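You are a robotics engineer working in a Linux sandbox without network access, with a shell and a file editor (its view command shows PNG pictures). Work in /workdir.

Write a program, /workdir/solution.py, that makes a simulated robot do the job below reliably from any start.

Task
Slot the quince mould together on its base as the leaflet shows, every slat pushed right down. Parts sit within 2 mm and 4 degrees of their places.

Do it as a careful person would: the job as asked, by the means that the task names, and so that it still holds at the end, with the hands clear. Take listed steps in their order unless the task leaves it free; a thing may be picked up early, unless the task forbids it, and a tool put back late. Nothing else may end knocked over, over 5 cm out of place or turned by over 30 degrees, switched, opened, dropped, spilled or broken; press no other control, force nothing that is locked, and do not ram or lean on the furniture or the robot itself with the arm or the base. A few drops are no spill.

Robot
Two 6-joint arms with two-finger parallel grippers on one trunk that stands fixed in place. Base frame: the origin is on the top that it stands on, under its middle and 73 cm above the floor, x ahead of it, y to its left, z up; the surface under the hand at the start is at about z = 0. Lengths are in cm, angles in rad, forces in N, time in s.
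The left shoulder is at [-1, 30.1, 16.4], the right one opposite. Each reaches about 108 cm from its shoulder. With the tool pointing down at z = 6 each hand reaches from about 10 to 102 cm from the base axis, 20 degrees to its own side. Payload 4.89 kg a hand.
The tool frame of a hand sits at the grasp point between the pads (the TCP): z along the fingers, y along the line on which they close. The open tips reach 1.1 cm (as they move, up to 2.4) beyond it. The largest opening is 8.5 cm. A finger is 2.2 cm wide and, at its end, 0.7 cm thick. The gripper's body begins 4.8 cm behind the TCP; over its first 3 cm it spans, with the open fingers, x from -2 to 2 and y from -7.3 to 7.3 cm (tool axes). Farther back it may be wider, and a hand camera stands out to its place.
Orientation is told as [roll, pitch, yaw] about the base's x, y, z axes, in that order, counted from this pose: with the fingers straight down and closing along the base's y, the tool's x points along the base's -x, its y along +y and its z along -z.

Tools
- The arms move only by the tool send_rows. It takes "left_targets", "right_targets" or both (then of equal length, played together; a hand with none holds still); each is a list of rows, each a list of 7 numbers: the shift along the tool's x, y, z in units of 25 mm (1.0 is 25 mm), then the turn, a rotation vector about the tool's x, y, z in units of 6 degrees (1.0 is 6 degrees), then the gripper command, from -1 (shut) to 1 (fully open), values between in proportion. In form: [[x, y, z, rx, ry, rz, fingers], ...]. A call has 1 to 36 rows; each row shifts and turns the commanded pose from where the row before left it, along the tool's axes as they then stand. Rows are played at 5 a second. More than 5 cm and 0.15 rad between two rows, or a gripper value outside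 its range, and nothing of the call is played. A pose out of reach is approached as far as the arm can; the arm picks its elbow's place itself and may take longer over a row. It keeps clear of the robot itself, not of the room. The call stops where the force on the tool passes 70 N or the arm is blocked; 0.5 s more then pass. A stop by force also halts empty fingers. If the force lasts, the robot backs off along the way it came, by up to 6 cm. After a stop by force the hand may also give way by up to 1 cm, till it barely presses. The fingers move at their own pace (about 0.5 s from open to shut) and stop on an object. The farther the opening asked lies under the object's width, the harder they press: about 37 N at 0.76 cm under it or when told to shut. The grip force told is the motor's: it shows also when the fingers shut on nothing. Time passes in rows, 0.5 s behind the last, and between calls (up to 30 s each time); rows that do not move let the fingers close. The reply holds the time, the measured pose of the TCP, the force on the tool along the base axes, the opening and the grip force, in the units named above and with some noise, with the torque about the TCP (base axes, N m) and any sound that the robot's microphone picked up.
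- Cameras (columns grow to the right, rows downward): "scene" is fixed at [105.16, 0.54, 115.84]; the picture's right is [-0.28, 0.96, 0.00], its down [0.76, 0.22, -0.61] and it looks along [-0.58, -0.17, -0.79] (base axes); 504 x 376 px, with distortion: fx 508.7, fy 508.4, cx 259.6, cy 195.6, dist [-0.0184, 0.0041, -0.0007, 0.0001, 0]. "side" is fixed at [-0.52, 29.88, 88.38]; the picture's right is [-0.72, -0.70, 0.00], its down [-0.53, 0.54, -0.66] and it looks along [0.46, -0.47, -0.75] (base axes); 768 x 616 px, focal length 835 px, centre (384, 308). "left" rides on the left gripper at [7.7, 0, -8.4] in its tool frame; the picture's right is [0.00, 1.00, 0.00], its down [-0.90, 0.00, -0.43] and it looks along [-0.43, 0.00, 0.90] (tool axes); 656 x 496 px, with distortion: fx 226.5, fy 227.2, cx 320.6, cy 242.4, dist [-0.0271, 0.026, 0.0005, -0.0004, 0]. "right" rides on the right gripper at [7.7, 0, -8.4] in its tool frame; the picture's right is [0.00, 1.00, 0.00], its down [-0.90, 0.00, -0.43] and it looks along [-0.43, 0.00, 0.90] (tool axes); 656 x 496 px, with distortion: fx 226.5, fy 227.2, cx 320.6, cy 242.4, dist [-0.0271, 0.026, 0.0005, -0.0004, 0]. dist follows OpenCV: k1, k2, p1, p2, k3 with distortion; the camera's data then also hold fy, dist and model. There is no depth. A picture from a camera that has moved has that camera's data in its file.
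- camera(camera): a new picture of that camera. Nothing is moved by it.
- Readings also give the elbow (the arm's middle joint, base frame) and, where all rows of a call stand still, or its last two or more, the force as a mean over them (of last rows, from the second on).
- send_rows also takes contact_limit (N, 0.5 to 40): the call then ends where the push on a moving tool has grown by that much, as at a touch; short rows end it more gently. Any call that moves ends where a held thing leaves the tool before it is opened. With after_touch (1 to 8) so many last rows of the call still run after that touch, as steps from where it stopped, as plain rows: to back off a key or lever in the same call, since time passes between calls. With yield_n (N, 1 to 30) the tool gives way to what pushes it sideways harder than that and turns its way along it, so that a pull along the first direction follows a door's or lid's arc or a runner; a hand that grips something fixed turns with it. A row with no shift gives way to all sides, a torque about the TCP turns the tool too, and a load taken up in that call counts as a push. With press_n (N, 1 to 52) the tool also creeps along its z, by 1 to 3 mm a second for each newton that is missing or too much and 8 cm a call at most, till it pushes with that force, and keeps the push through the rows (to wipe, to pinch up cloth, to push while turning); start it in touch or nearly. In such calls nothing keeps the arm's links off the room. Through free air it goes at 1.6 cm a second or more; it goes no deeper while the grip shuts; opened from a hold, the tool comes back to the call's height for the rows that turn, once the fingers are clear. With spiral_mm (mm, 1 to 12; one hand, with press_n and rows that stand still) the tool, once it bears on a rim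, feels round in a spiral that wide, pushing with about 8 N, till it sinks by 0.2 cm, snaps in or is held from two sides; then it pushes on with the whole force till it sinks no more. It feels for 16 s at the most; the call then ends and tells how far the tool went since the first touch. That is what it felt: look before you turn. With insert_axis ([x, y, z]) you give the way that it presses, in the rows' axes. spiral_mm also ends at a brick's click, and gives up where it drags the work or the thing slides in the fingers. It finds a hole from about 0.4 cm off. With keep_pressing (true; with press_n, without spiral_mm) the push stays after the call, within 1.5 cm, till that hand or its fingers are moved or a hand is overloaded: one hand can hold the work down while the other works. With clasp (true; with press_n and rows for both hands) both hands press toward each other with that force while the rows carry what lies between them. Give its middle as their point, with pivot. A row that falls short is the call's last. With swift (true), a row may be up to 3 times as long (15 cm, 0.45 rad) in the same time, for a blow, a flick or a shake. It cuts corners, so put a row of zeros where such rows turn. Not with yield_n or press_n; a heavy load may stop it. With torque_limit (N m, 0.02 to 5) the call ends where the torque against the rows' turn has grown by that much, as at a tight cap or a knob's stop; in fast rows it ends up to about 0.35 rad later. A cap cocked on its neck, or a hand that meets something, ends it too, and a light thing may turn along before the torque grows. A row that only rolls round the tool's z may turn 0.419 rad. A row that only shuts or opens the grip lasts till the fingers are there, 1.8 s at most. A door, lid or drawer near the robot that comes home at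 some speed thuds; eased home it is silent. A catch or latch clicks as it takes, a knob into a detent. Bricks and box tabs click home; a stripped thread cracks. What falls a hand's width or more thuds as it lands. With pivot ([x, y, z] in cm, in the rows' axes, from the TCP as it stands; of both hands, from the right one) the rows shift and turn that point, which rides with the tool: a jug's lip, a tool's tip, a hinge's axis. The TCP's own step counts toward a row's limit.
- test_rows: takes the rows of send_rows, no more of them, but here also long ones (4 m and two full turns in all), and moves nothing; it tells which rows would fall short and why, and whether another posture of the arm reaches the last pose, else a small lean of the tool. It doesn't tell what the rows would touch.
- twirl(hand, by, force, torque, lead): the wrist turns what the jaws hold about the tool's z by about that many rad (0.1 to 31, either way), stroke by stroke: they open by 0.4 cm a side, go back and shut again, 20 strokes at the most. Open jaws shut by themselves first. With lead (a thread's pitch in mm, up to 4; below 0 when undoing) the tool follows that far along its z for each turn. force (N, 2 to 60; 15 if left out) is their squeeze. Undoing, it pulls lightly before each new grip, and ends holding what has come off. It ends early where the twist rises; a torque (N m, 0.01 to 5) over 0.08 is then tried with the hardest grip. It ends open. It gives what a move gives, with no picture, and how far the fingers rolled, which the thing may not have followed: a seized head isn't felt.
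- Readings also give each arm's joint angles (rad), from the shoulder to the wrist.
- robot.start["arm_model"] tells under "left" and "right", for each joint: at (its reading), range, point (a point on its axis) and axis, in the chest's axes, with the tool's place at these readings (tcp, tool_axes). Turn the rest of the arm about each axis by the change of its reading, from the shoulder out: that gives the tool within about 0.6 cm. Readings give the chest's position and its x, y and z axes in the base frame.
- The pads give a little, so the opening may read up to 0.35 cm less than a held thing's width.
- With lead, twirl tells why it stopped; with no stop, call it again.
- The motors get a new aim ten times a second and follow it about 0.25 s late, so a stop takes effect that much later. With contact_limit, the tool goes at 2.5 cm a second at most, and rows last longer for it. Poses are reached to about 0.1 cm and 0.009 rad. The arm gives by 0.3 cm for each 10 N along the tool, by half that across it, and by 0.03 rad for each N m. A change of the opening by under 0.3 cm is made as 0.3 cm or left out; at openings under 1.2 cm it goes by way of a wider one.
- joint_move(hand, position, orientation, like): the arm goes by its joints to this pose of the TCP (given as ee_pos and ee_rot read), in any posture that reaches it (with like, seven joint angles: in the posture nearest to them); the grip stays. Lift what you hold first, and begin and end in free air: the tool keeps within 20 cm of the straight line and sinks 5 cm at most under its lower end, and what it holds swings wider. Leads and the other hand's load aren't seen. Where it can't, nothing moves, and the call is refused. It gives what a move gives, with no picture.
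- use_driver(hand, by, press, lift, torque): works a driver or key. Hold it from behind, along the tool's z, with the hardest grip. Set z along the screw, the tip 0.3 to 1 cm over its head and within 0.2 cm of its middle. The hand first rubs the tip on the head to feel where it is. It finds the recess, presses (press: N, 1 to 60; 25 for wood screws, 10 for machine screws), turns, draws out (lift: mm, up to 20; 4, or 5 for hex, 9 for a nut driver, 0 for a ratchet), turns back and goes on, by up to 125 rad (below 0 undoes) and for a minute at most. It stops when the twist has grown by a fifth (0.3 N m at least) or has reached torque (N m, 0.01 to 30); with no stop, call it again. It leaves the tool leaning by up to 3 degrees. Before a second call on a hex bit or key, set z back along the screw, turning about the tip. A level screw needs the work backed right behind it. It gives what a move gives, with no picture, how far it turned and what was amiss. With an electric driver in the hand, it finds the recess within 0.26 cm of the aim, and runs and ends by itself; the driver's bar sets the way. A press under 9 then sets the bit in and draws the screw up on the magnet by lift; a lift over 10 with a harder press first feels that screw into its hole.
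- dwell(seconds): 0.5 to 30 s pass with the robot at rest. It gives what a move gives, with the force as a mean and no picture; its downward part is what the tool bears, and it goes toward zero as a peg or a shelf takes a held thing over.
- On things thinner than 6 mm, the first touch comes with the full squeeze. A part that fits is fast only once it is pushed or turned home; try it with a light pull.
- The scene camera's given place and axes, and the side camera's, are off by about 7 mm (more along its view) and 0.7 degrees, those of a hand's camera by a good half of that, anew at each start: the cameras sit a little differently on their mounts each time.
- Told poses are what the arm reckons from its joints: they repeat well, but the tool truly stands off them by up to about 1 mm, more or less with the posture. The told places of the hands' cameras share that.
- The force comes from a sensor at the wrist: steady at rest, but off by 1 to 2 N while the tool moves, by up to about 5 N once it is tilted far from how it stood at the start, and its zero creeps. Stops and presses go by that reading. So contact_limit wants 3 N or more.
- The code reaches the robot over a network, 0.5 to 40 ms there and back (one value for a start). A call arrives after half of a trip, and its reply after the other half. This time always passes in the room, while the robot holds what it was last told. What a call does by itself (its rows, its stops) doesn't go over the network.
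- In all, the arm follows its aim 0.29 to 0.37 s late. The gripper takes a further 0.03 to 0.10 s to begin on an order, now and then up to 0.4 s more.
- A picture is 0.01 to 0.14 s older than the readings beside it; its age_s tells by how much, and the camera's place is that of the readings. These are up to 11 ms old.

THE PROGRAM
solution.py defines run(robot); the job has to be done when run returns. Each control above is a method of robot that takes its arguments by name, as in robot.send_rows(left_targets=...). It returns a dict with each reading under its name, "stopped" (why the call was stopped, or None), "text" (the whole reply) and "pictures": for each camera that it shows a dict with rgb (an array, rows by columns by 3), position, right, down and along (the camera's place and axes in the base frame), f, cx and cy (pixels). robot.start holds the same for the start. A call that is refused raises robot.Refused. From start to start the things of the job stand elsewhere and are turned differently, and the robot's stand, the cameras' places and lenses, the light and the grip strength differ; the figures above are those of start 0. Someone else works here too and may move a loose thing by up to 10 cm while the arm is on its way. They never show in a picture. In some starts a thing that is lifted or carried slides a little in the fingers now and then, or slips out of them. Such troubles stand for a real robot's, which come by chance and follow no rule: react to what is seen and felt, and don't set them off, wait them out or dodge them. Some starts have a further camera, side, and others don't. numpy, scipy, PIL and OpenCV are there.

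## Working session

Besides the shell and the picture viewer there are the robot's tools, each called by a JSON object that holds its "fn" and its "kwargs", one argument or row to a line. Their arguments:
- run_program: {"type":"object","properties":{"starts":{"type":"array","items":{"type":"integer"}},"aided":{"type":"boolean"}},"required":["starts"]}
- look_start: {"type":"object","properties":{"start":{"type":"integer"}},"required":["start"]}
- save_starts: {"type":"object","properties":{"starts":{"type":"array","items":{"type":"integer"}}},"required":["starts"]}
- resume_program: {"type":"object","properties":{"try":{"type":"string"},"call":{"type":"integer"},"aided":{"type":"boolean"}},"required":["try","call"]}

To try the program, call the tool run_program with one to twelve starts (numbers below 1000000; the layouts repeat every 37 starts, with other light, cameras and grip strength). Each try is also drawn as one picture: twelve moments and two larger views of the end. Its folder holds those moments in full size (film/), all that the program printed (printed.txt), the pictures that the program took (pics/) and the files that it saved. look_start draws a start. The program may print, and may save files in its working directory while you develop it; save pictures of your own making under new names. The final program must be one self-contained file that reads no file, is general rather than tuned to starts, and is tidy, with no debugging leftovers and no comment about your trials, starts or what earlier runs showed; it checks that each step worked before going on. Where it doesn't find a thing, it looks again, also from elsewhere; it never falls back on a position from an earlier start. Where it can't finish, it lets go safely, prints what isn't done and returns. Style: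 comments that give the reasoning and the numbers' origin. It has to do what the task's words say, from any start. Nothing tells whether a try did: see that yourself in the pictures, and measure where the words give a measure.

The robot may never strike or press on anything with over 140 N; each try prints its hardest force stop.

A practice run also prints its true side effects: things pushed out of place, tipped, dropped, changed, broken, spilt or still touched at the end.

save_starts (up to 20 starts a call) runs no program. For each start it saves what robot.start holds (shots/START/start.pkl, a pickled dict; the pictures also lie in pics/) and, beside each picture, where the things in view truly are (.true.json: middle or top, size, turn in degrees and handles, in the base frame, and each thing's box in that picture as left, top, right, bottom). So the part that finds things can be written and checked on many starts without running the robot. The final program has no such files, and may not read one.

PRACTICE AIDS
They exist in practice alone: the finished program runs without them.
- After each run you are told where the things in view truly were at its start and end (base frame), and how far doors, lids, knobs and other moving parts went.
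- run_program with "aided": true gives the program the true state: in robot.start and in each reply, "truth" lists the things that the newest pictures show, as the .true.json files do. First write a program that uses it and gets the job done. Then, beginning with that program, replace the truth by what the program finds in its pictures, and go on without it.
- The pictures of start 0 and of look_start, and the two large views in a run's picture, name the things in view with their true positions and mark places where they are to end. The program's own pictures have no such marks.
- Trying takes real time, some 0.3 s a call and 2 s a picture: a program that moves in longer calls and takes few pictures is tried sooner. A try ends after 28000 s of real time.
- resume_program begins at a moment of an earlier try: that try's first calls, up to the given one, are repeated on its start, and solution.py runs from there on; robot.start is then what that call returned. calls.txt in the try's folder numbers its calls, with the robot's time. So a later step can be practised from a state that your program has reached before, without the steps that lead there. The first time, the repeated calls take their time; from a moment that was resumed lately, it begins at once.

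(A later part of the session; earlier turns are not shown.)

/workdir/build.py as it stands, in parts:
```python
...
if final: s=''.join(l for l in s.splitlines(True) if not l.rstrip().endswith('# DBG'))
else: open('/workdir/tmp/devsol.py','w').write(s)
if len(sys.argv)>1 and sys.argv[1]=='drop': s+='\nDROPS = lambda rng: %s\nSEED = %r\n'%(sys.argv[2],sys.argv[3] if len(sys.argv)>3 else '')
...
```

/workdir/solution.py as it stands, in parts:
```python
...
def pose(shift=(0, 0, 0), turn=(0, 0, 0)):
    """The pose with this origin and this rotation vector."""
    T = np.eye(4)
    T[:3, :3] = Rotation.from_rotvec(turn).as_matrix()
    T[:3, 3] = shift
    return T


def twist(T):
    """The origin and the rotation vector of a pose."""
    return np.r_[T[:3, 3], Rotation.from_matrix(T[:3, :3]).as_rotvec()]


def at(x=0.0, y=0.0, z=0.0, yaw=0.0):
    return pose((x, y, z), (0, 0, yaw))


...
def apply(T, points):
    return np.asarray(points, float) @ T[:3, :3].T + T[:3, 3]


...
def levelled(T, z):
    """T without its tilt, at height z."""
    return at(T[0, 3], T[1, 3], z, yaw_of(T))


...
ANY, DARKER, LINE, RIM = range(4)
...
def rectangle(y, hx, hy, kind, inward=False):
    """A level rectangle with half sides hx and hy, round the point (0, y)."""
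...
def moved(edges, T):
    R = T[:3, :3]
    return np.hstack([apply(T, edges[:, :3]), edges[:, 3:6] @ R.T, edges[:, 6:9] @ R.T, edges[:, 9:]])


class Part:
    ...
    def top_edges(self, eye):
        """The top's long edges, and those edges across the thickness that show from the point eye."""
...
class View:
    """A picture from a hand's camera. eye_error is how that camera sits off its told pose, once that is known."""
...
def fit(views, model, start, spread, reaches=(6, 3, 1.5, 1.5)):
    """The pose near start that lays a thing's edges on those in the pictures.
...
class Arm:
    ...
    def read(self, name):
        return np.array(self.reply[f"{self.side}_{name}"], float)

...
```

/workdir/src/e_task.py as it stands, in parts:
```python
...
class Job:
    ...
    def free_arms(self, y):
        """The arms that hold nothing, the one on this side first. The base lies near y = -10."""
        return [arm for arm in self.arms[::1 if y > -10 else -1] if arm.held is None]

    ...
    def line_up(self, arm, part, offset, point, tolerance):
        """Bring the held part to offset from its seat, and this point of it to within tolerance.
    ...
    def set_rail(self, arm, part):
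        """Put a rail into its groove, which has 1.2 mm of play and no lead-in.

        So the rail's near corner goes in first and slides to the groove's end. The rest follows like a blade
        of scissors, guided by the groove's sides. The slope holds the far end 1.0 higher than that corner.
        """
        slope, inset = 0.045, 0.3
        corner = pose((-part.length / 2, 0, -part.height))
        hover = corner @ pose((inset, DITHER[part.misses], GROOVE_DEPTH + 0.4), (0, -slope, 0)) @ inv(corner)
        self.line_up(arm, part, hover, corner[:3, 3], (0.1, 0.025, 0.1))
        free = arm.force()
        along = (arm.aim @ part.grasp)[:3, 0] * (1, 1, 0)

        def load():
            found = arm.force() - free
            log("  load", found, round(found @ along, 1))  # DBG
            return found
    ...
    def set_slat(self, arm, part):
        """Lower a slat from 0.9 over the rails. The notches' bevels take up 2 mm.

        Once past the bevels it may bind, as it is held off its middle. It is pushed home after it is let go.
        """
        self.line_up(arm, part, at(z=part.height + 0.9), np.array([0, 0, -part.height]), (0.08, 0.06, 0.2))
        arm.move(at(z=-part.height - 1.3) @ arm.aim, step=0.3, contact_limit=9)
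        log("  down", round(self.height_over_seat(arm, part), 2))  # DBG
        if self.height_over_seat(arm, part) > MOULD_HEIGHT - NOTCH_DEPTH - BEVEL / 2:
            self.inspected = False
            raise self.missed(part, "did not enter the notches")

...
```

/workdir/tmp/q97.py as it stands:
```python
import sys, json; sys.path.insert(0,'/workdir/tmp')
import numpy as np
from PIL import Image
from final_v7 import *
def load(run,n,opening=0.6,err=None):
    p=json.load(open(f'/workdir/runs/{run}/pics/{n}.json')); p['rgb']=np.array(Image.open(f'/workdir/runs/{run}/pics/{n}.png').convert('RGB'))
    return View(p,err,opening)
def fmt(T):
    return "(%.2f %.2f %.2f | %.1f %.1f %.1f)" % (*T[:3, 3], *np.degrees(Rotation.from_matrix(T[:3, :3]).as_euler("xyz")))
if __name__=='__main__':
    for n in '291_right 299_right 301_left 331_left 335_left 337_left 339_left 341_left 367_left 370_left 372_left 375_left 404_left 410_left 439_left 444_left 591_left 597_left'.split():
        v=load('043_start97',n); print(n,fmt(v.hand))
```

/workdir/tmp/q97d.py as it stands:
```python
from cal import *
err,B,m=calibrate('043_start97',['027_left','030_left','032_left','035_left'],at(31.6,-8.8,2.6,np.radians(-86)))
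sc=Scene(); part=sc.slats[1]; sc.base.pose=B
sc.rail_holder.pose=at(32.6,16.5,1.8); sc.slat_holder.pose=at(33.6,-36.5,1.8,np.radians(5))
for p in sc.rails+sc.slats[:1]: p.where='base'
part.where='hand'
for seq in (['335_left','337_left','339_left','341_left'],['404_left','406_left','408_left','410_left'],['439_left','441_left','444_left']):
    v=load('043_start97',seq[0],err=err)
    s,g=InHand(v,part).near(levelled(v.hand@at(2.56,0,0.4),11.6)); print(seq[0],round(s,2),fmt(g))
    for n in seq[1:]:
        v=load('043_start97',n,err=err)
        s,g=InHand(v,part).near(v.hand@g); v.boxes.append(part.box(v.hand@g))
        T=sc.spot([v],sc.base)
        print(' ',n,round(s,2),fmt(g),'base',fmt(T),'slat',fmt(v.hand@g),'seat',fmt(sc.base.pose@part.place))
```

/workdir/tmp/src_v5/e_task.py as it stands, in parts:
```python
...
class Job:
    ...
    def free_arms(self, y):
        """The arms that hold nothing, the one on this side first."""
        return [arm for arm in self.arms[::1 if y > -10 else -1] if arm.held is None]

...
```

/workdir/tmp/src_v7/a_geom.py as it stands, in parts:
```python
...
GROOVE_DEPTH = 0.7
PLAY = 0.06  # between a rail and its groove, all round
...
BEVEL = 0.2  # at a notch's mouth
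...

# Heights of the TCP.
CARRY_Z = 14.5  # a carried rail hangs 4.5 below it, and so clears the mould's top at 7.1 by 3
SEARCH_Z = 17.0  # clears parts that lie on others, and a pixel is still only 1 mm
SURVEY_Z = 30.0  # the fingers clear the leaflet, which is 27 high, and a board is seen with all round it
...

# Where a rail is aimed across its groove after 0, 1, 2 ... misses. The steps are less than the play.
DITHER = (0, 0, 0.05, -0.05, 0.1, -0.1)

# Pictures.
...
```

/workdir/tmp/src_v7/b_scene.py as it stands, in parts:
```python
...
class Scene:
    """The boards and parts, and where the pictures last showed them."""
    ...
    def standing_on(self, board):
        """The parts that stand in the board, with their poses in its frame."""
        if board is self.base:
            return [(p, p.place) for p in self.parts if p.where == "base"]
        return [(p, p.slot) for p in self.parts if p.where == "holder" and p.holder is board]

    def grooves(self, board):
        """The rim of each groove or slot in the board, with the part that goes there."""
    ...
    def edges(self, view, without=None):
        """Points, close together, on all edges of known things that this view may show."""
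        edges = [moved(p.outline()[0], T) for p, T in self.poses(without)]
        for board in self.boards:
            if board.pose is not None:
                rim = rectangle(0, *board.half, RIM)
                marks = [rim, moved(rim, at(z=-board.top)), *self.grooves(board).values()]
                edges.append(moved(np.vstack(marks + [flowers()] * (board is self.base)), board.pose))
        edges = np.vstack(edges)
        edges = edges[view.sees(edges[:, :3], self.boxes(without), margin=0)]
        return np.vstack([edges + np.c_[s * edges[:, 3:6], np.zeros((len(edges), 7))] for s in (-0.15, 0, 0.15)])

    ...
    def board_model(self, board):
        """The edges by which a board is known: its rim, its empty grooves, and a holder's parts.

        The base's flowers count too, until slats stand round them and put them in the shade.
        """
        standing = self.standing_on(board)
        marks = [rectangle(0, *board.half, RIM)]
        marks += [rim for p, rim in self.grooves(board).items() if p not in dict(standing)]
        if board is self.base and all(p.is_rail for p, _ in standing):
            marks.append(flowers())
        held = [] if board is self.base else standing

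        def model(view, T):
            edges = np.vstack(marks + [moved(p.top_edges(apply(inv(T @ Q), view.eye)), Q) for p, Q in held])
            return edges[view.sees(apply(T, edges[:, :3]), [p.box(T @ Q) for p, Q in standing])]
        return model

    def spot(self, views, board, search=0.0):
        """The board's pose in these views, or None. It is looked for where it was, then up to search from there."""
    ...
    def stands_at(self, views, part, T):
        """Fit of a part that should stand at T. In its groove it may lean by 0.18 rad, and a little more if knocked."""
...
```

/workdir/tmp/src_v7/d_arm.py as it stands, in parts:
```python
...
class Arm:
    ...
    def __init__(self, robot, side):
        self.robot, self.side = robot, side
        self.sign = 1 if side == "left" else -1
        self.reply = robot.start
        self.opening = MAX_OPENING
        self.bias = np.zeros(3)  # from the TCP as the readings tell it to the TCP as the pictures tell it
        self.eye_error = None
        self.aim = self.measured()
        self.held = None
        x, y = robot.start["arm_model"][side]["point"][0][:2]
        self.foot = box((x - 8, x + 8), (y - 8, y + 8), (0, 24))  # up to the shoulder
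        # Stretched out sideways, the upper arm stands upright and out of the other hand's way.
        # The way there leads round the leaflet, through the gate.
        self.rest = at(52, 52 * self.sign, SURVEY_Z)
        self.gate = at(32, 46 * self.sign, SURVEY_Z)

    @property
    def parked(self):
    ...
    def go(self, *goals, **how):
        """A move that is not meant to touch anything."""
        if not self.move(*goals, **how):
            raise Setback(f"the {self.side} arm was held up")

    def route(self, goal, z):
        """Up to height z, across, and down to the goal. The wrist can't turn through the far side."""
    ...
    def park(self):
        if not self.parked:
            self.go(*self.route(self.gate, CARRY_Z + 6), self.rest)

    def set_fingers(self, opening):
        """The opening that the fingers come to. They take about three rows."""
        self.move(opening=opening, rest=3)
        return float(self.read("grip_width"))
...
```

```bash
cd /workdir && diff src/e_task.py tmp/src_v7/e_task.py; cp -r src tmp/src_v7b; python3 build.py final && md5sum solution.py && python3 - <<'E'
import re
def sub(f,a,b):
    s=open(f).read(); assert s.count(a)==1,(f,a,s.count(a)); open(f,'w').write(s.replace(a,b))
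sub('src/b_scene.py','''        The base's flowers count too, until slats stand round them and put them in the shade.
        """
        standing = self.standing_on(board)
        marks = [rectangle(0, *board.half, RIM)]
        marks += [rim for p, rim in self.grooves(board).items() if p not in dict(standing)]
''','''        The base's flowers count too, until slats stand round them and put them in the shade.
        Seen from beyond one of its sides, a board meets the cloth not at the rim but at that side's foot.
        """
        standing = self.standing_on(board)
        marks = [rim for p, rim in self.grooves(board).items() if p not in dict(standing)]
''')
sub('src/b_scene.py','''            edges = np.vstack(marks + [moved(p.top_edges(apply(inv(T @ Q), view.eye)), Q) for p, Q in held])
''','''            rim = rectangle(0, *board.half, RIM)
            rim[np.sum((apply(inv(T), view.eye) - rim[:, :3]) * rim[:, 6:9], 1) > 0, 2] = -board.top
            edges = np.vstack([rim, *marks, *(moved(p.top_edges(apply(inv(T @ Q), view.eye)), Q) for p, Q in held)])
''')
E
python3 build.py final && cp solution.py tmp/cand.py && cp tmp/final_v7.py solution.py
cat > tmp/rimtest.py <<'E'
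import sys, json, os, glob, importlib
sys.path.insert(0,'/workdir/tmp')
import numpy as np
from PIL import Image
from multiprocessing import Pool
from scipy.optimize import least_squares
from numpy.linalg import inv
import final_v7 as O, cand as N
def load(M,run,n,opening,err=None):
    p=json.load(open(f'/workdir/runs/{run}/pics/{n}.json')); p['rgb']=np.array(Image.open(f'/workdir/runs/{run}/pics/{n}.png').convert('RGB'))
    return M.View(p,err,opening)
def calibrate(M,run,names):
    sc=M.Scene(); base=sc.base; seen=[]
    v=load(M,run,names[0],0.0); S=sc.spot([v],base,search=np.inf)
    if S is None: return None
    share=M.fit([v],sc.board_model(base),S,[1,1,.4,.015,.015,.1],(1.5,)).share
    for n in names[1:]:
        view=load(M,run,n,0.0)
        T=sc.spot([view],base,search=np.inf)
        if T is None: return None
        T=M.fit([view],sc.board_model(base),T,[1,1,1,.1,.1,.1],(1.5,1.5)).pose
        seen.append((view,inv(view.camera)@T))
    def miss(x):
        to_base, error = inv(base.pose @ M.at(*x[6:])), M.pose(x[:3], x[3:6])
        each = [M.twist(to_base @ view.told @ error @ T) / np.repeat([0.02, 0.0015], 3) for view, T in seen]
        return np.r_[np.concatenate(each), x[:3] / 0.4, x[3:6] / 0.01, x[8] / 0.02]
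    f=least_squares(miss,np.zeros(10),x_scale='jac')
    return M.pose(f.x[:3],f.x[3:6]), M.levelled(base.pose@M.at(*f.x[6:]),2.6), np.abs(f.fun).max(), share
def one(run):
    names=[os.path.basename(f)[:-4] for f in sorted(glob.glob(f'/workdir/runs/{run}/pics/*.png')) if '000_' not in f]
    side=names[-1].split('_')[1]; mine=[n for n in names if n.endswith(side)]
    right=[n for n in names if n.endswith('right')]; left=[n for n in names if n.endswith('left')]
    out=run
    for M in (O,N):
        c=calibrate(M,run,mine[:5])
        if c is None: out+=' | no cal'; continue
        err,B,m,sh=c; sc=M.Scene(); sc.base.pose=B
        hs=[]
        for board,n in ((sc.slat_holder,right[5]),(sc.rail_holder,left[5])):
            v=load(M,run,n,0.0); T=sc.spot([v],board,search=np.inf)
            hs.append(0 if T is None else M.fit([v],sc.board_model(board),T,[1,1,.4,.015,.015,.1],(1.5,)).share)
        for p in sc.parts: p.where='base'
        views=[load(M,run,n,8.5,err) for n in names[-6:]]
        T=sc.spot(views,sc.base,search=np.inf)
        if T is None: out+=' | lost'; continue
        f=M.fit(views,sc.board_model(sc.base),T,[1,1,.1,.004,.004,.1],(1.5,))
        d=M.twist(inv(B)@T)
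        offs=[]
        for p in sc.parts:
            seat=sc.base.pose@p.place; Q=sc.stands_at(views,p,seat).pose
            ends=np.array([[-1,0,0],[1,0,0]])*(9.3 if p.is_rail else 5.6)
            offs.append(np.abs(M.apply(inv(seat)@Q,ends)-ends).max(0))
        out+=' | cal %.1f surv %.2f %.2f %.2f insp %.2f d %5.2f %5.2f %5.2f off %s'%(m,sh,*hs,f.share,*d[:3],np.max(offs,0).round(2))
    return out
if __name__=='__main__':
    runs=[os.path.basename(r) for r in sorted(glob.glob('/workdir/runs/04[23]_*'))]
    with Pool(os.cpu_count()) as P:
        for l in P.map(one,runs): print(l)
E
cd tmp && OMP_NUM_THREADS=1 OPENBLAS_NUM_THREADS=1 python3 rimtest.py
```

```text
617,618c617,618
<             except Setback:
<                 log("SETBACK", repr(__import__("sys").exc_info()[1]))  # DBG
---
>             except Setback as setback:
>                 log("SETBACK", repr(setback))  # DBG
0fa62b6bae4ad667f240c9c4d23e6fc4  solution.py
042_start85 | cal 1.4 surv 0.96 0.94 0.93 insp 0.97 d -0.06 -0.01 -0.04 off [0.07 0.11 0.08] | cal 1.4 surv 0.96 0.94 0.93 insp 0.97 d -0.06 -0.01 -0.04 off [0.06 0.11 0.08]
042_start86 | cal 1.8 surv 0.79 0.91 0.81 insp 0.87 d -0.09 -0.01 -0.05 off [0.05 0.06 0.08] | cal 1.8 surv 0.79 0.90 0.91 insp 0.90 d -0.09 -0.01 -0.05 off [0.05 0.06 0.08]
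042_start87 | cal 1.2 surv 0.95 0.90 0.92 insp 0.99 d  0.01 -0.01 -0.04 off [0.09 0.12 0.07] | cal 1.2 surv 0.95 0.93 0.92 insp 0.99 d  0.01 -0.01 -0.04 off [0.09 0.12 0.07]
042_start88 | cal 3.3 surv 0.97 0.88 0.88 insp 0.92 d -0.02 -0.01 -0.04 off [0.05 0.1  0.06] | cal 3.3 surv 0.97 0.92 0.88 insp 0.92 d -0.02 -0.01 -0.04 off [0.05 0.1  0.06]
042_start89 | cal 2.0 surv 0.97 0.91 0.92 insp 0.76 d -0.03  0.03 -0.05 off [0.06 0.07 0.06] | cal 2.0 surv 0.96 0.98 0.92 insp 0.89 d -0.03  0.04 -0.05 off [0.05 0.07 0.05]
042_start90 | cal 1.5 surv 0.94 0.82 0.93 insp 0.98 d -0.01 -0.01 -0.09 off [0.08 0.09 0.07] | cal 1.5 surv 0.94 0.87 0.93 insp 0.99 d -0.01 -0.00 -0.08 off [0.07 0.09 0.07]
042_start91 | cal 2.1 surv 0.86 0.92 0.96 insp 0.89 d -0.01 -0.01 -0.06 off [0.07 0.11 0.07] | cal 2.1 surv 0.95 0.97 0.96 insp 0.96 d -0.01 -0.01 -0.06 off [0.07 0.11 0.07]
042_start92 | cal 2.5 surv 0.94 0.89 0.84 insp 0.91 d -0.08 -0.03  0.01 off [0.06 0.06 0.06] | cal 2.5 surv 0.94 0.95 0.84 insp 0.91 d -0.08 -0.03  0.01 off [0.06 0.06 0.06]
042_start93 | cal 3.4 surv 0.92 0.90 0.91 insp 0.98 d -0.06  0.00 -0.04 off [0.05 0.08 0.06] | cal 3.4 surv 0.92 0.88 0.87 insp 0.98 d -0.06  0.00 -0.04 off [0.05 0.08 0.06]
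042_start94 | cal 1.5 surv 0.94 0.89 0.93 insp 0.95 d -0.01  0.00 -0.07 off [0.08 0.11 0.07] | cal 1.5 surv 0.94 0.98 0.93 insp 0.95 d -0.01  0.01 -0.06 off [0.07 0.11 0.07]
042_start95 | cal 2.9 surv 0.84 0.95 0.86 insp 0.96 d -0.04 -0.00 -0.03 off [0.04 0.12 0.11] | cal 2.9 surv 0.84 0.97 0.86 insp 0.96 d -0.04 -0.00 -0.03 off [0.04 0.12 0.11]
042_start96 | cal 2.5 surv 0.87 0.00 0.91 insp 0.87 d  0.04  0.02 -0.02 off [0.06 0.1  0.07] | cal 2.5 surv 0.87 0.88 0.91 insp 0.87 d  0.04  0.02 -0.02 off [0.06 0.1  0.07]
043_start100 | cal 3.6 surv 1.00 0.97 0.94 insp 0.86 d -0.04  0.01 -0.03 off [0.07 0.08 0.05] | cal 3.6 surv 1.00 0.98 0.94 insp 0.98 d -0.03  0.01 -0.03 off [0.07 0.08 0.05]
043_start101 | cal 1.6 surv 0.85 0.93 0.96 insp 0.88 d -0.08  0.02 -0.05 off [0.07 0.09 0.1 ] | cal 1.6 surv 0.95 0.96 0.96 insp 0.96 d -0.08  0.01 -0.05 off [0.07 0.09 0.1 ]
043_start102 | cal 1.4 surv 0.98 0.95 0.91 insp 0.98 d -0.01  0.01 -0.05 off [0.07 0.08 0.04] | cal 1.4 surv 0.98 0.98 0.91 insp 0.98 d -0.01  0.02 -0.05 off [0.07 0.08 0.04]
043_start103 | cal 1.8 surv 0.89 0.94 0.94 insp 0.94 d  0.02 -0.00 -0.01 off [0.09 0.12 0.11] | cal 1.8 surv 0.90 0.96 0.94 insp 0.94 d  0.02 -0.00 -0.01 off [0.09 0.12 0.11]
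043_start104 | cal 3.9 surv 0.96 0.96 0.88 insp 0.84 d -0.12 -0.00 -0.08 off [0.08 0.08 0.11] | cal 3.9 surv 0.96 0.96 0.88 insp 0.91 d -0.12 -0.01 -0.07 off [0.08 0.09 0.11]
043_start105 | cal 1.3 surv 0.91 0.83 0.92 insp 0.95 d -0.05 -0.01 -0.03 off [0.06 0.07 0.08] | cal 1.3 surv 0.91 0.87 0.92 insp 0.97 d -0.05 -0.02 -0.03 off [0.05 0.07 0.08]
043_start106 | cal 2.8 surv 0.87 0.96 0.97 insp 0.93 d -0.01 -0.01 -0.04 off [0.08 0.11 0.07] | cal 2.8 surv 0.96 0.98 0.97 insp 0.99 d -0.01 -0.00 -0.05 off [0.08 0.11 0.07]
043_start107 | cal 1.8 surv 0.93 0.90 0.94 insp 0.97 d -0.01  0.01 -0.06 off [0.08 0.06 0.04] | cal 1.8 surv 0.93 0.92 0.94 insp 0.97 d -0.01  0.01 -0.06 off [0.08 0.06 0.04]
043_start108 | cal 1.5 surv 0.88 0.95 0.88 insp 0.99 d -0.13 -0.02 -0.06 off [0.09 0.09 0.06] | cal 1.5 surv 0.96 0.94 0.88 insp 0.99 d -0.13 -0.02 -0.06 off [0.09 0.09 0.06]
043_start97 | cal 2.0 surv 0.95 0.94 0.90 insp 0.94 d -0.00 -0.02  0.01 off [0.05 0.11 0.06] | cal 2.0 surv 0.95 0.96 0.90 insp 0.94 d -0.00 -0.02  0.01 off [0.05 0.11 0.06]
043_start98 | cal 2.1 surv 0.86 0.94 0.89 insp 0.87 d -0.12 -0.02 -0.06 off [0.05 0.08 0.06] | cal 2.1 surv 0.86 0.98 0.89 insp 0.99 d -0.12 -0.02 -0.06 off [0.05 0.08 0.06]
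043_start99 | cal 1.9 surv 0.96 0.97 0.91 insp 0.98 d -0.03 -0.01 -0.04 off [0.06 0.08 0.05] | cal 1.9 surv 0.96 0.97 0.91 insp 0.98 d -0.03  0.00 -0.04 off [0.05 0.08 0.05]
```

```bash
cd /workdir && python3 - <<'E'
def sub(f,a,b):
    s=open(f).read(); assert s.count(a)==1,(f,a,s.count(a)); open(f,'w').write(s.replace(a,b))
sub('src/a_geom.py','''# Where a rail is aimed across its groove after 0, 1, 2 ... misses. The steps are less than the play.
DITHER = (0, 0, 0.05, -0.05, 0.1, -0.1)
''','''# How many small steps aside a part is aimed after 0, 1, 2 ... misses, in case the pictures mislead each time.
DITHER = (0, 0, 1, -1, 2, -2)
''')
sub('src/a_geom.py','''# Heights of the TCP.
''','''MIDDLE = -10.0  # the y of the table's middle, near which the base lies; the table's sides are 57 from it

# Heights of the TCP.
''')
sub('src/e_task.py','''        slope, inset = 0.045, 0.3
''','''        slope, inset = 0.045, 0.3
        aside = 0.8 * PLAY * DITHER[part.misses]
''')
sub('src/e_task.py','pose((inset, DITHER[part.misses], GROOVE_DEPTH + 0.4)','pose((inset, aside, GROOVE_DEPTH + 0.4)')
sub('src/e_task.py','''        self.line_up(arm, part, at(z=part.height + 0.9), np.array([0, 0, -part.height]), (0.08, 0.06, 0.2))
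''','''        hover = at(BEVEL * DITHER[part.misses], 0, part.height + 0.9)
        self.line_up(arm, part, hover, np.array([0, 0, -part.height]), (0.08, 0.06, 0.2))
''')
sub('src/e_task.py','''the one on this side first. The base lies near y = -10."""
        return [arm for arm in self.arms[::1 if y > -10 else -1] if arm.held is None]''','''the one on this side first."""
        return [arm for arm in self.arms[::1 if y > MIDDLE else -1] if arm.held is None]''')
sub('src/d_arm.py','''        # Stretched out sideways, the upper arm stands upright and out of the other hand's way.
        # The way there leads round the leaflet, through the gate.
        self.rest = at(52, 52 * self.sign, SURVEY_Z)
        self.gate = at(32, 46 * self.sign, SURVEY_Z)

''','''        self.gate, self.rest = self.parking()

    def parking(self):
        """The gate through which the hand goes round the leaflet, and the place beyond it where it waits.

        Stretched out sideways, the upper arm stands upright and out of the other hand's way.
        A held part is kept 15 within the table's side, so that it can't fall on the floor.
        """
        outmost = np.inf if self.held is None else 42 + MIDDLE * self.sign
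        return [at(x, min(y, outmost) * self.sign, SURVEY_Z) for x, y in ((32, 46), (52, 52))]

''')
sub('src/d_arm.py','''        if not self.parked:
            self.go(*self.route(self.gate, CARRY_Z + 6), self.rest)
''','''        if not self.parked:
            gate, rest = self.parking()
            way = self.route(gate, CARRY_Z + 6)
            self.gate, self.rest = gate, rest
            self.go(*way, rest)
''')
E
sed -n 36,66p src/a_geom.py; python3 build.py final && cp solution.py tmp/cand.py && cp tmp/final_v7.py solution.py; cd tmp; sed -i 's/^from final_v7 import/from cand import/' q97.py; python3 q97d.py | cut -c1-170; grep -n "park" cand.py
```

```text
HOLDER_PITCH = 4.8  # from slot to slot

# The robot's figures, from its description.
FLIP = np.diag([-1.0, 1.0, -1.0])  # from a hand's axes to the tool's
MOUNT = np.array([[0, 0.9023, 0.4311, -7.7],  # the told pose of a hand's camera in the hand's frame
                  [1, 0, 0, 0],
                  [0, 0.4311, -0.9023, 8.4],
                  [0, 0, 0, 1]])
MAX_OPENING = 8.5
TIP = 2.4  # how far the shut fingertips reach beyond the TCP
FINGER = 1.15  # half a finger's width, with half a millimetre to spare
SCATTER = np.repeat([0.08, 0.006], 3)  # the part of a miss of the arm's aim that may be mere chance

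MIDDLE = -10.0  # the y of the table's middle, near which the base lies; the table's sides are 57 from it

# Heights of the TCP.
CARRY_Z = 14.5  # a carried rail hangs 4.5 below it, and so clears the mould's top at 7.1 by 3
SEARCH_Z = 17.0  # clears parts that lie on others, and a pixel is still only 1 mm
SURVEY_Z = 30.0  # the fingers clear the leaflet, which is 27 high, and a board is seen with all round it
MEETING = (28.0, 0.0, 25.0)  # for a part that changes hands: between the arms, well short of the leaflet

# How far the top of a part may be off its seat: along, across and up.
SEATED = (0.25, 0.22, 0.35)  # the task's 2 mm, and what the pictures may add to that in each direction
LEANING = (0.25, 1.25, 0.35)  # the play lets a rail lean by 0.18 rad in its groove, or 0.95 at its top
PROUD = (0.25, 0.25, 1.5)  # a slat that has entered the notches but is not down

# How many small steps aside a part is aimed after 0, 1, 2 ... misses, in case the pictures mislead each time.
DITHER = (0, 0, 1, -1, 2, -2)

# Pictures.
WOOD = 0.2  # a redness between that of paper and that of wood, see View.redness
335_left 0.43 (2.54 0.01 0.38 | -0.3 -0.3 -0.0)
  337_left 0.51 (2.59 0.01 0.38 | -0.3 -0.3 -0.1) base (31.69 -8.75 2.60 | 0.1 -0.0 -85.7) slat (31.72 -11.75 15.54 | -0.3 -0.1 4.1) seat (31.92 -11.84 7.10 | 0.0 0.0 4.3
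  339_left 0.59 (2.59 0.02 0.37 | -0.3 -0.3 -0.1) base (31.66 -8.73 2.59 | 0.0 -0.0 -85.6) slat (31.78 -11.71 12.45 | -0.3 -0.1 4.0) seat (31.89 -11.83 7.10 | 0.0 0.0 4.4
  341_left 0.57 (2.60 0.02 0.36 | -0.3 -0.3 -0.2) base (31.65 -8.77 2.60 | 0.0 -0.0 -85.6) slat (31.66 -11.74 12.52 | -0.3 -0.1 4.0) seat (31.89 -11.86 7.10 | 0.0 0.0 4.4
404_left 0.56 (2.66 0.01 0.29 | -0.1 0.2 -0.0)
  406_left 0.58 (2.71 0.03 0.29 | -0.1 0.2 -0.1) base (31.70 -8.75 2.61 | 0.0 -0.0 -85.6) slat (31.92 -11.67 15.50 | 0.4 0.5 4.6) seat (31.94 -11.84 7.10 | 0.0 0.0 4.4)
  408_left 0.58 (2.72 0.03 0.28 | -0.1 0.2 -0.1) base (31.63 -8.76 2.59 | 0.0 -0.0 -85.5) slat (31.79 -11.76 12.46 | 0.0 0.2 4.6) seat (31.87 -11.85 7.10 | 0.0 0.0 4.5)
  410_left 0.57 (2.72 0.03 0.28 | -0.1 0.2 -0.0) base (31.63 -8.75 2.59 | -0.0 -0.0 -85.5) slat (31.65 -11.77 12.49 | 0.0 0.2 4.6) seat (31.87 -11.84 7.10 | 0.0 0.0 4.5)
439_left 0.56 (2.58 0.01 0.29 | -0.1 0.2 0.1)
  441_left 0.6 (2.64 0.02 0.29 | -0.1 0.2 -0.1) base (31.67 -8.76 2.58 | 0.1 -0.0 -85.6) slat (31.75 -11.86 15.50 | 0.0 0.4 4.1) seat (31.91 -11.85 7.10 | 0.0 0.0 4.4)
  444_left 0.64 (2.64 0.02 0.28 | -0.1 0.2 -0.1) base (31.65 -8.75 2.59 | 0.0 -0.0 -85.6) slat (31.73 -11.81 12.49 | 0.1 0.4 4.0) seat (31.89 -11.84 7.10 | 0.0 0.0 4.4)
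1064:        self.gate, self.rest = self.parking()
1066:    def parking(self):
1076:    def parked(self):
1145:        start = self.gate if self.parked else over(self.aim)
1155:    def park(self):
1156:        if not self.parked:
1157:            gate, rest = self.parking()
1246:        self.other(arm).park()
1277:            self.other(arm).park()
1487:        self.other(arm).park()
1500:            self.other(arm).park()
1563:            self.other(arm).park()
1585:                self.other(arm).park()
1628:            self.other(arm).park()
1646:        taker.park()
1667:            giver.park()
1714:        self.other(arm).park()
1725:        arm.park()
1752:                arm.park()
1769:            if not arm.parked:
```

```bash
cd /workdir && python3 - <<'E'
def sub(f,a,b):
    s=open(f).read(); assert s.count(a)==1,(f,a,s.count(a)); open(f,'w').write(s.replace(a,b))
sub('src/a_geom.py','''MIDDLE = -10.0  # the y of the table's middle, near which the base lies; the table's sides are 57 from it

''','')
sub('src/a_geom.py','''HOLDER_PITCH = 4.8  # from slot to slot
''','''HOLDER_PITCH = 4.8  # from slot to slot

# The table that the robot is fixed to, in y, as the pictures show it. The base lies near its middle.
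TABLE_MIDDLE, TABLE_HALF = -10.0, 57.0
''')
sub('src/e_task.py','y > MIDDLE','y > TABLE_MIDDLE')
sub('src/d_arm.py','''        A held part is kept 15 within the table's side, so that it can't fall on the floor.
''','''        A held part stays 15 short of the table's side, so that it would not fall on the floor.
''')
sub('src/d_arm.py','else 42 + MIDDLE * self.sign','else TABLE_MIDDLE * self.sign + TABLE_HALF - 15')
sub('src/d_arm.py','''            gate, rest = self.parking()
            way = self.route(gate, CARRY_Z + 6)
            self.gate, self.rest = gate, rest
            self.go(*way, rest)
''','''            self.gate, self.rest = self.parking()
            self.go(*self.route(self.gate, CARRY_Z + 6), self.rest)
''')
E
python3 build.py drop "{rng.choice([0,1,2]), rng.choice([3,4]), rng.choice([5,6])}" k1 "(4,7)" && tail -5 solution.py
```

```text
    _run(R())

DROPS = lambda rng: {rng.choice([0,1,2]), rng.choice([3,4]), rng.choice([5,6])}
SEED = 'k1'
ROWS = (4,7)
```

{"fn": "run_program", "kwargs": {
  "starts": [97,99,101,103,105,108]
}}

```text
start 97: the program ran to its end; ended at 939 s after 530 calls; force stops 0; side effects: none; picture: runs/045_start97/film.png
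truly, at the start (base frame, cm): mould base middle [31.6, -8.8, 1.3], turned -86.0 degrees; side rail middle [32.6, 21.2, 3.4], turned 0.0 degrees; middle rail middle [32.6, 16.4, 3.4], turned 0.0 degrees; side rail middle [32.6, 11.6, 3.4], turned 0.0 degrees; end slat middle [33.0, -29.4, 3.1], turned 5.0 degrees; thin slat middle [33.4, -34.1, 3.1], turned 5.0 degrees; thin slat middle [33.8, -38.9, 3.1], turned 5.0 degrees; end slat middle [34.3, -43.7, 3.1], turned 5.0 degrees; mould leaflet middle [56.2, -11.8, 13.3], turned -91.0 degrees; slat holder middle [33.6, -36.5, 0.9], turned -85.0 degrees; rail holder middle [32.6, 16.4, 0.9], turned -90.0 degrees
truly, at the end (base frame, cm): mould base middle [31.6, -8.8, 1.3], turned -86.0 degrees; side rail middle [37.1, -8.3, 4.5], turned -86.0 degrees; middle rail middle [31.6, -8.8, 4.5], turned -86.0 degrees; side rail middle [26.0, -9.2, 4.5], turned -86.0 degrees; end slat middle [30.9, 0.6, 4.9], turned 4.0 degrees; thin slat middle [31.3, -5.7, 4.9], turned 4.0 degrees; thin slat middle [31.8, -11.8, 4.9], turned 5.0 degrees; end slat middle [32.3, -18.1, 4.9], turned 4.0 degrees; slat holder middle [26.7, -37.8, 0.9], turned -79.0 degrees

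start 99: the program ran to its end; ended at 786 s after 460 calls; force stops 0; side effects: none; picture: runs/045_start99/film.png
truly, at the start (base frame, cm): mould base middle [31.1, -8.3, 1.3], turned 105.0 degrees; side rail middle [32.6, 21.2, 3.4], turned 0.0 degrees; middle rail middle [32.6, 16.4, 3.4], turned 0.0 degrees; side rail middle [32.6, 11.6, 3.4], turned 0.0 degrees; end slat middle [33.1, -27.8, 3.1], turned -4.0 degrees; thin slat middle [32.8, -32.6, 3.1], turned -4.0 degrees; thin slat middle [32.5, -37.4, 3.1], turned -4.0 degrees; end slat middle [32.2, -42.2, 3.1], turned -4.0 degrees; mould leaflet middle [55.5, -10.0, 13.3], turned -90.0 degrees; rail holder middle [32.6, 16.4, 0.9], turned -90.0 degrees; slat holder middle [32.6, -35.0, 0.9], turned -94.0 degrees
truly, at the end (base frame, cm): mould base middle [31.1, -8.3, 1.3], turned 105.0 degrees; side rail middle [36.5, -6.8, 4.5], turned -75.0 degrees; middle rail middle [31.1, -8.3, 4.5], turned -75.0 degrees; side rail middle [25.7, -9.7, 4.5], turned -75.0 degrees; end slat middle [28.7, 0.8, 4.9], turned 15.0 degrees; thin slat middle [30.3, -5.3, 4.9], turned 15.0 degrees; thin slat middle [32.0, -11.3, 4.9], turned 15.0 degrees; end slat middle [33.6, -17.2, 4.9], turned 15.0 degrees; slat holder middle [32.6, -35.0, 0.9], turned -94.0 degrees

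start 101: the program ran to its end; ended at 746 s after 433 calls; force stops 0; side effects: none; picture: runs/045_start101/film.png
truly, at the start (base frame, cm): mould base middle [31.7, -10.2, 1.3], turned -102.0 degrees; side rail middle [32.6, 21.2, 3.4], turned 0.0 degrees; middle rail middle [32.6, 16.4, 3.4], turned 0.0 degrees; side rail middle [32.6, 11.6, 3.4], turned 0.0 degrees; end slat middle [33.9, -29.0, 3.1], turned -3.0 degrees; thin slat middle [33.7, -33.8, 3.1], turned -3.0 degrees; thin slat middle [33.5, -38.6, 3.1], turned -3.0 degrees; end slat middle [33.3, -43.4, 3.1], turned -3.0 degrees; mould leaflet middle [56.2, -10.1, 13.3], turned -89.0 degrees; rail holder middle [32.6, 16.4, 0.9], turned -90.0 degrees; slat holder middle [33.6, -36.2, 0.9], turned -93.0 degrees
truly, at the end (base frame, cm): mould base middle [31.7, -10.2, 1.3], turned -102.0 degrees; side rail middle [26.2, -9.1, 4.5], turned 78.0 degrees; middle rail middle [31.7, -10.3, 4.5], turned 78.0 degrees; side rail middle [37.2, -11.4, 4.5], turned 78.0 degrees; end slat middle [29.8, -19.4, 4.9], turned -12.0 degrees; thin slat middle [31.0, -13.3, 4.9], turned -12.0 degrees; thin slat middle [32.3, -7.2, 4.9], turned -11.0 degrees; end slat middle [33.6, -1.1, 4.9], turned -12.0 degrees; slat holder middle [33.7, -36.1, 0.9], turned -93.0 degrees

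start 103: the program ran to its end; ended at 1048 s after 598 calls; force stops 0; side effects: none; picture: runs/045_start103/film.png
truly, at the start (base frame, cm): mould base middle [35.5, -9.2, 1.3], turned -90.0 degrees; side rail middle [32.6, 21.2, 3.4], turned 0.0 degrees; middle rail middle [32.6, 16.4, 3.4], turned 0.0 degrees; side rail middle [32.6, 11.6, 3.4], turned 0.0 degrees; end slat middle [32.2, -29.9, 3.1], turned -3.0 degrees; thin slat middle [32.0, -34.7, 3.1], turned -3.0 degrees; thin slat middle [31.7, -39.5, 3.1], turned -3.0 degrees; end slat middle [31.4, -44.3, 3.1], turned -3.0 degrees; mould leaflet middle [55.5, -10.0, 13.3], turned -90.0 degrees; slat holder middle [31.8, -37.1, 0.9], turned -93.0 degrees; rail holder middle [32.6, 16.4, 0.9], turned -90.0 degrees
truly, at the end (base frame, cm): mould base middle [35.5, -9.3, 1.3], turned -90.0 degrees; side rail middle [41.1, -9.4, 4.5], turned 90.0 degrees; middle rail middle [35.5, -9.3, 4.5], turned 90.0 degrees; side rail middle [29.9, -9.3, 4.5], turned 90.0 degrees; end slat middle [35.5, 0.0, 4.9], turned 0.0 degrees; thin slat middle [35.5, -6.3, 4.9], turned 0.0 degrees; thin slat middle [35.5, -12.5, 4.9], turned 0.0 degrees; end slat middle [35.5, -18.7, 4.9], turned 0.0 degrees; slat holder middle [31.8, -37.1, 0.9], turned -93.0 degrees

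start 105: the program ran to its end; ended at 1429 s after 847 calls; force stops 0; side effects: none; picture: runs/045_start105/film.png
truly, at the start (base frame, cm): mould base middle [32.7, -9.7, 1.3], turned -103.0 degrees; side rail middle [32.6, 21.2, 3.4], turned 0.0 degrees; middle rail middle [32.6, 16.4, 3.4], turned 0.0 degrees; side rail middle [32.6, 11.6, 3.4], turned 0.0 degrees; end slat middle [32.2, -29.2, 3.1], turned 1.0 degrees; thin slat middle [32.4, -34.0, 3.1], turned 1.0 degrees; thin slat middle [32.5, -38.8, 3.1], turned 1.0 degrees; end slat middle [32.6, -43.6, 3.1], turned 1.0 degrees; mould leaflet middle [55.8, -8.1, 13.3], turned -91.0 degrees; slat holder middle [32.4, -36.4, 0.9], turned -89.0 degrees; rail holder middle [32.6, 16.4, 0.9], turned -90.0 degrees
truly, at the end (base frame, cm): mould base middle [32.7, -9.6, 1.3], turned -103.0 degrees; side rail middle [27.2, -8.4, 4.5], turned 77.0 degrees; middle rail middle [32.7, -9.7, 4.5], turned 77.0 degrees; side rail middle [38.1, -11.0, 4.5], turned 77.0 degrees; end slat middle [30.5, -18.8, 4.9], turned 167.0 degrees; thin slat middle [32.0, -12.8, 4.9], turned 167.0 degrees; thin slat middle [33.4, -6.7, 4.9], turned -13.0 degrees; end slat middle [34.8, -0.7, 4.9], turned -13.0 degrees; slat holder middle [32.4, -36.5, 0.9], turned -88.0 degrees

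start 108: the program ran to its end; ended at 1319 s after 770 calls; force stops 3, the hardest at 120 N; side effects: quince slat on the floor; picture: runs/045_start108/film.png
truly, at the start (base frame, cm): mould base middle [34.9, -10.8, 1.3], turned -94.0 degrees; side rail middle [32.6, 21.2, 3.4], turned 0.0 degrees; middle rail middle [32.6, 16.4, 3.4], turned 0.0 degrees; side rail middle [32.6, 11.6, 3.4], turned 0.0 degrees; end slat middle [32.6, -29.2, 3.1], turned -5.0 degrees; thin slat middle [32.1, -34.0, 3.1], turned -5.0 degrees; thin slat middle [31.7, -38.8, 3.1], turned -5.0 degrees; end slat middle [31.2, -43.6, 3.1], turned -5.0 degrees; mould leaflet middle [56.6, -5.2, 13.3], turned -90.0 degrees; rail holder middle [32.6, 16.4, 0.9], turned -90.0 degrees
truly, at the end (base frame, cm): mould base middle [26.7, -9.1, 1.3], turned -67.0 degrees; side rail middle [21.6, -11.3, 4.5], turned 113.0 degrees; middle rail middle [26.7, -9.1, 4.5], turned -67.0 degrees; side rail middle [31.9, -6.9, 4.5], turned 113.0 degrees; end slat middle [30.4, -17.7, 4.9], turned 23.0 degrees; thin slat middle [28.0, -12.0, 4.9], turned 23.0 degrees; thin slat middle [25.5, -6.3, 4.9], turned 23.0 degrees; end slat middle [91.8, 35.5, -72.5], turned 35.0 degrees; slat holder middle [31.9, -36.4, 0.9], turned -95.0 degrees
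truly, parts that move: spinner lid turns from 0 (shut) to 100 (open) degrees: -0 at the start, -0 to -0 on the way, -0 at the end; spinner basket turns from 0 (shut) to 360 (open) degrees: 0 at the start, 0 to 0 on the way, 0 at the end; spinner crank turns from 0 (shut) to 360 (open) degrees: -0 at the start, -0 to -0 on the way, -0 at the end
Not done: the second end slat lies where no hand can get at it. Not in place: second end slat.
```

```bash
cd /workdir && cp tmp/final_v7.py solution.py; ls runs/045_start108; grep -n "SETBACK\|STOP\|DELIB\|NOTE" runs/045_start108/log.txt | cut -c1-200; wc -l runs/045_start108/log.txt
```

```text
calls.txt
film
film.png
log.txt
pics
printed.txt
shots.pkl
solution.py
states.pkl
24:DELIBERATE DROP at row 7 of 16
25:STOP 70.6 deliberate
26:SETBACK Setback('the middle rail slipped out of the fingers')
74:STOP 284.9 stopped in row 3 (left hand): the held thing left the tool; the commanded pose is now the measured one
75:SETBACK Setback('the first side rail slipped out of the fingers')
147:DELIBERATE DROP at row 7 of 13
148:STOP 493.2 deliberate
149:SETBACK Setback('the second thin slat slipped out of the fingers')
212:DELIBERATE DROP at row 4 of 16
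213:STOP 731.6 deliberate
214:SETBACK Setback('the second end slat slipped out of the fingers')
229:NOTE 816.5 heard thud
230:STOP 816.5 stopped in row 14 (right hand): the held thing left the tool; the commanded pose is now the measured one
231:SETBACK Setback('the second end slat slipped out of the fingers')
275:SETBACK Setback('the second end slat could not be passed to the other hand')
296:SETBACK Setback('the second end slat could not be passed to the other hand')
297:NOTE 918.5 stops so far 1, the hardest at 120 N
298:STOP 918.5 stopped in row 20 (right hand): the force on the tool passed its limit at 120 N (the readings are from after t
299:SETBACK Setback('the right arm was held up')
300:NOTE 920.3 stops so far 1, the hardest at 120 N
301:NOTE 921.6 stops so far 2, the hardest at 120 N
302:STOP 921.6 stopped in row 4 (right hand): the force on the tool passed its limit at 70 N (the readings are from after the
303:SETBACK Setback('the right arm was held up')
304:NOTE 923.6 stops so far 2, the hardest at 120 N
305:NOTE 925.4 stops so far 3, the hardest at 120 N
306:STOP 925.4 stopped in row 6 (right hand): the force on the tool passed its limit at 70 N (the readings are from after the
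307:SETBACK Setback('the right arm was held up')
308:NOTE 927.2 stops so far 3, the hardest at 120 N
309:NOTE 929.5 stops so far 3, the hardest at 120 N
310:NOTE 931.8 stops so far 3, the hardest at 120 N
311:NOTE 933.2 stops so far 3, the hardest at 120 N
312:NOTE 935.2 stops so far 3, the hardest at 120 N
313:NOTE 942.5 the left upper arm leant on something, up to 5 N 
314:NOTE 942.5 stops so far 3, the hardest at 120 N
315:NOTE 946.9 stops so far 3, the hardest at 120 N
316:NOTE 950.2 stops so far 3, the hardest at 120 N
317:NOTE 952.8 stops so far 3, the hardest at 120 N
318:NOTE 956.3 stops so far 3, the hardest at 120 N
319:NOTE 958.8 stops so far 3, the hardest at 120 N
320:NOTE 962.2 stops so far 3, the hardest at 120 N
335:NOTE 981.1 stops so far 3, the hardest at 120 N
336:NOTE 984.6 stops so far 3, the hardest at 120 N
337:NOTE 987.2 stops so far 3, the hardest at 120 N
338:NOTE 990.5 stops so far 3, the hardest at 120 N
339:NOTE 992.9 stops so far 3, the hardest at 120 N
340:NOTE 996.4 stops so far 3, the hardest at 120 N
355:NOTE 1016.7 heard thud, thud
356:NOTE 1016.7 stops so far 3, the hardest at 120 N
357:NOTE 1019.3 stops so far 3, the hardest at 120 N
358:NOTE 1022.6 stops so far 3, the hardest at 120 N
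359:NOTE 1025.1 stops so far 3, the hardest at 120 N
360:NOTE 1028.5 stops so far 3, the hardest at 120 N
376:NOTE 1046.8 stops so far 3, the hardest at 120 N
377:NOTE 1051.4 stops so far 3, the hardest at 120 N
378:NOTE 1053.3 stops so far 3, the hardest at 120 N
380:NOTE 1054.9 stops so far 3, the hardest at 120 N
381:SETBACK Setback('the fingers missed the second end slat')
382:NOTE 1056.8 stops so far 3, the hardest at 120 N
383:NOTE 1063.3 stops so far 3, the hardest at 120 N
384:NOTE 1065.8 stops so far 3, the hardest at 120 N
385:NOTE 1069.3 stops so far 3, the hardest at 120 N
386:NOTE 1071.9 stops so far 3, the hardest at 120 N
387:NOTE 1075.2 stops so far 3, the hardest at 120 N
402:NOTE 1092.4 stops so far 3, the hardest at 120 N
403:NOTE 1095.9 stops so far 3, the hardest at 120 N
404:NOTE 1098.4 stops so far 3, the hardest at 120 N
405:NOTE 1101.8 stops so far 3, the hardest at 120 N
406:NOTE 1104.1 stops so far 3, the hardest at 120 N
407:NOTE 1107.4 stops so far 3, the hardest at 120 N
423:NOTE 1129.2 stops so far 3, the hardest at 120 N
428:NOTE 1135.2 stops so far 3, the hardest at 120 N
429:NOTE 1140.3 stops so far 3, the hardest at 120 N
430:NOTE 1141.9 stops so far 3, the hardest at 120 N
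432:NOTE 1143.6 stops so far 3, the hardest at 120 N
433:SETBACK Setback('the fingers missed the second end slat')
434:NOTE 1145.4 stops so far 3, the hardest at 120 N
435:NOTE 1149.3 stops so far 3, the hardest at 120 N
436:NOTE 1151.7 stops so far 3, the hardest at 120 N
437:NOTE 1156.4 stops so far 3, the hardest at 120 N
438:NOTE 1160.0 stops so far 3, the hardest at 120 N
471:NOTE 1178.4 stops so far 3, the hardest at 120 N
490:NOTE 1183.1 stops so far 3, the hardest at 120 N
491:NOTE 1186.4 stops so far 3, the hardest at 120 N
492:NOTE 1188.8 stops so far 3, the hardest at 120 N
493:NOTE 1192.3 stops so far 3, the hardest at 120 N
494:NOTE 1194.6 stops so far 3, the hardest at 120 N
495:NOTE 1198.0 stops so far 3, the hardest at 120 N
507:NOTE 1219.2 stops so far 3, the hardest at 120 N
508:NOTE 1222.7 stops so far 3, the hardest at 120 N
509:NOTE 1225.2 stops so far 3, the hardest at 120 N
510:NOTE 1228.8 stops so far 3, the hardest at 120 N
511:NOTE 1231.1 stops so far 3, the hardest at 120 N
512:NOTE 1234.5 stops so far 3, the hardest at 120 N
526:NOTE 1261.2 stops so far 3, the hardest at 120 N
527:NOTE 1266.5 stops so far 3, the hardest at 120 N
528:NOTE 1268.9 stops so far 3, the hardest at 120 N
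529:NOTE 1274.1 stops so far 3, the hardest at 120 N
530:NOTE 1279.4 stops so far 3, the hardest at 120 N
531:NOTE 1281.7 stops so far 3, the hardest at 120 N
533:NOTE 1285.3 stops so far 3, the hardest at 120 N
534:NOTE 1287.6 stops so far 3, the hardest at 120 N
535:NOTE 1291.2 stops so far 3, the hardest at 120 N
536:NOTE 1293.5 stops so far 3, the hardest at 120 N
537:NOTE 1296.8 stops so far 3, the hardest at 120 N
545:NOTE 1319.0 stops so far 3, the hardest at 120 N
545 runs/045_start108/log.txt
```

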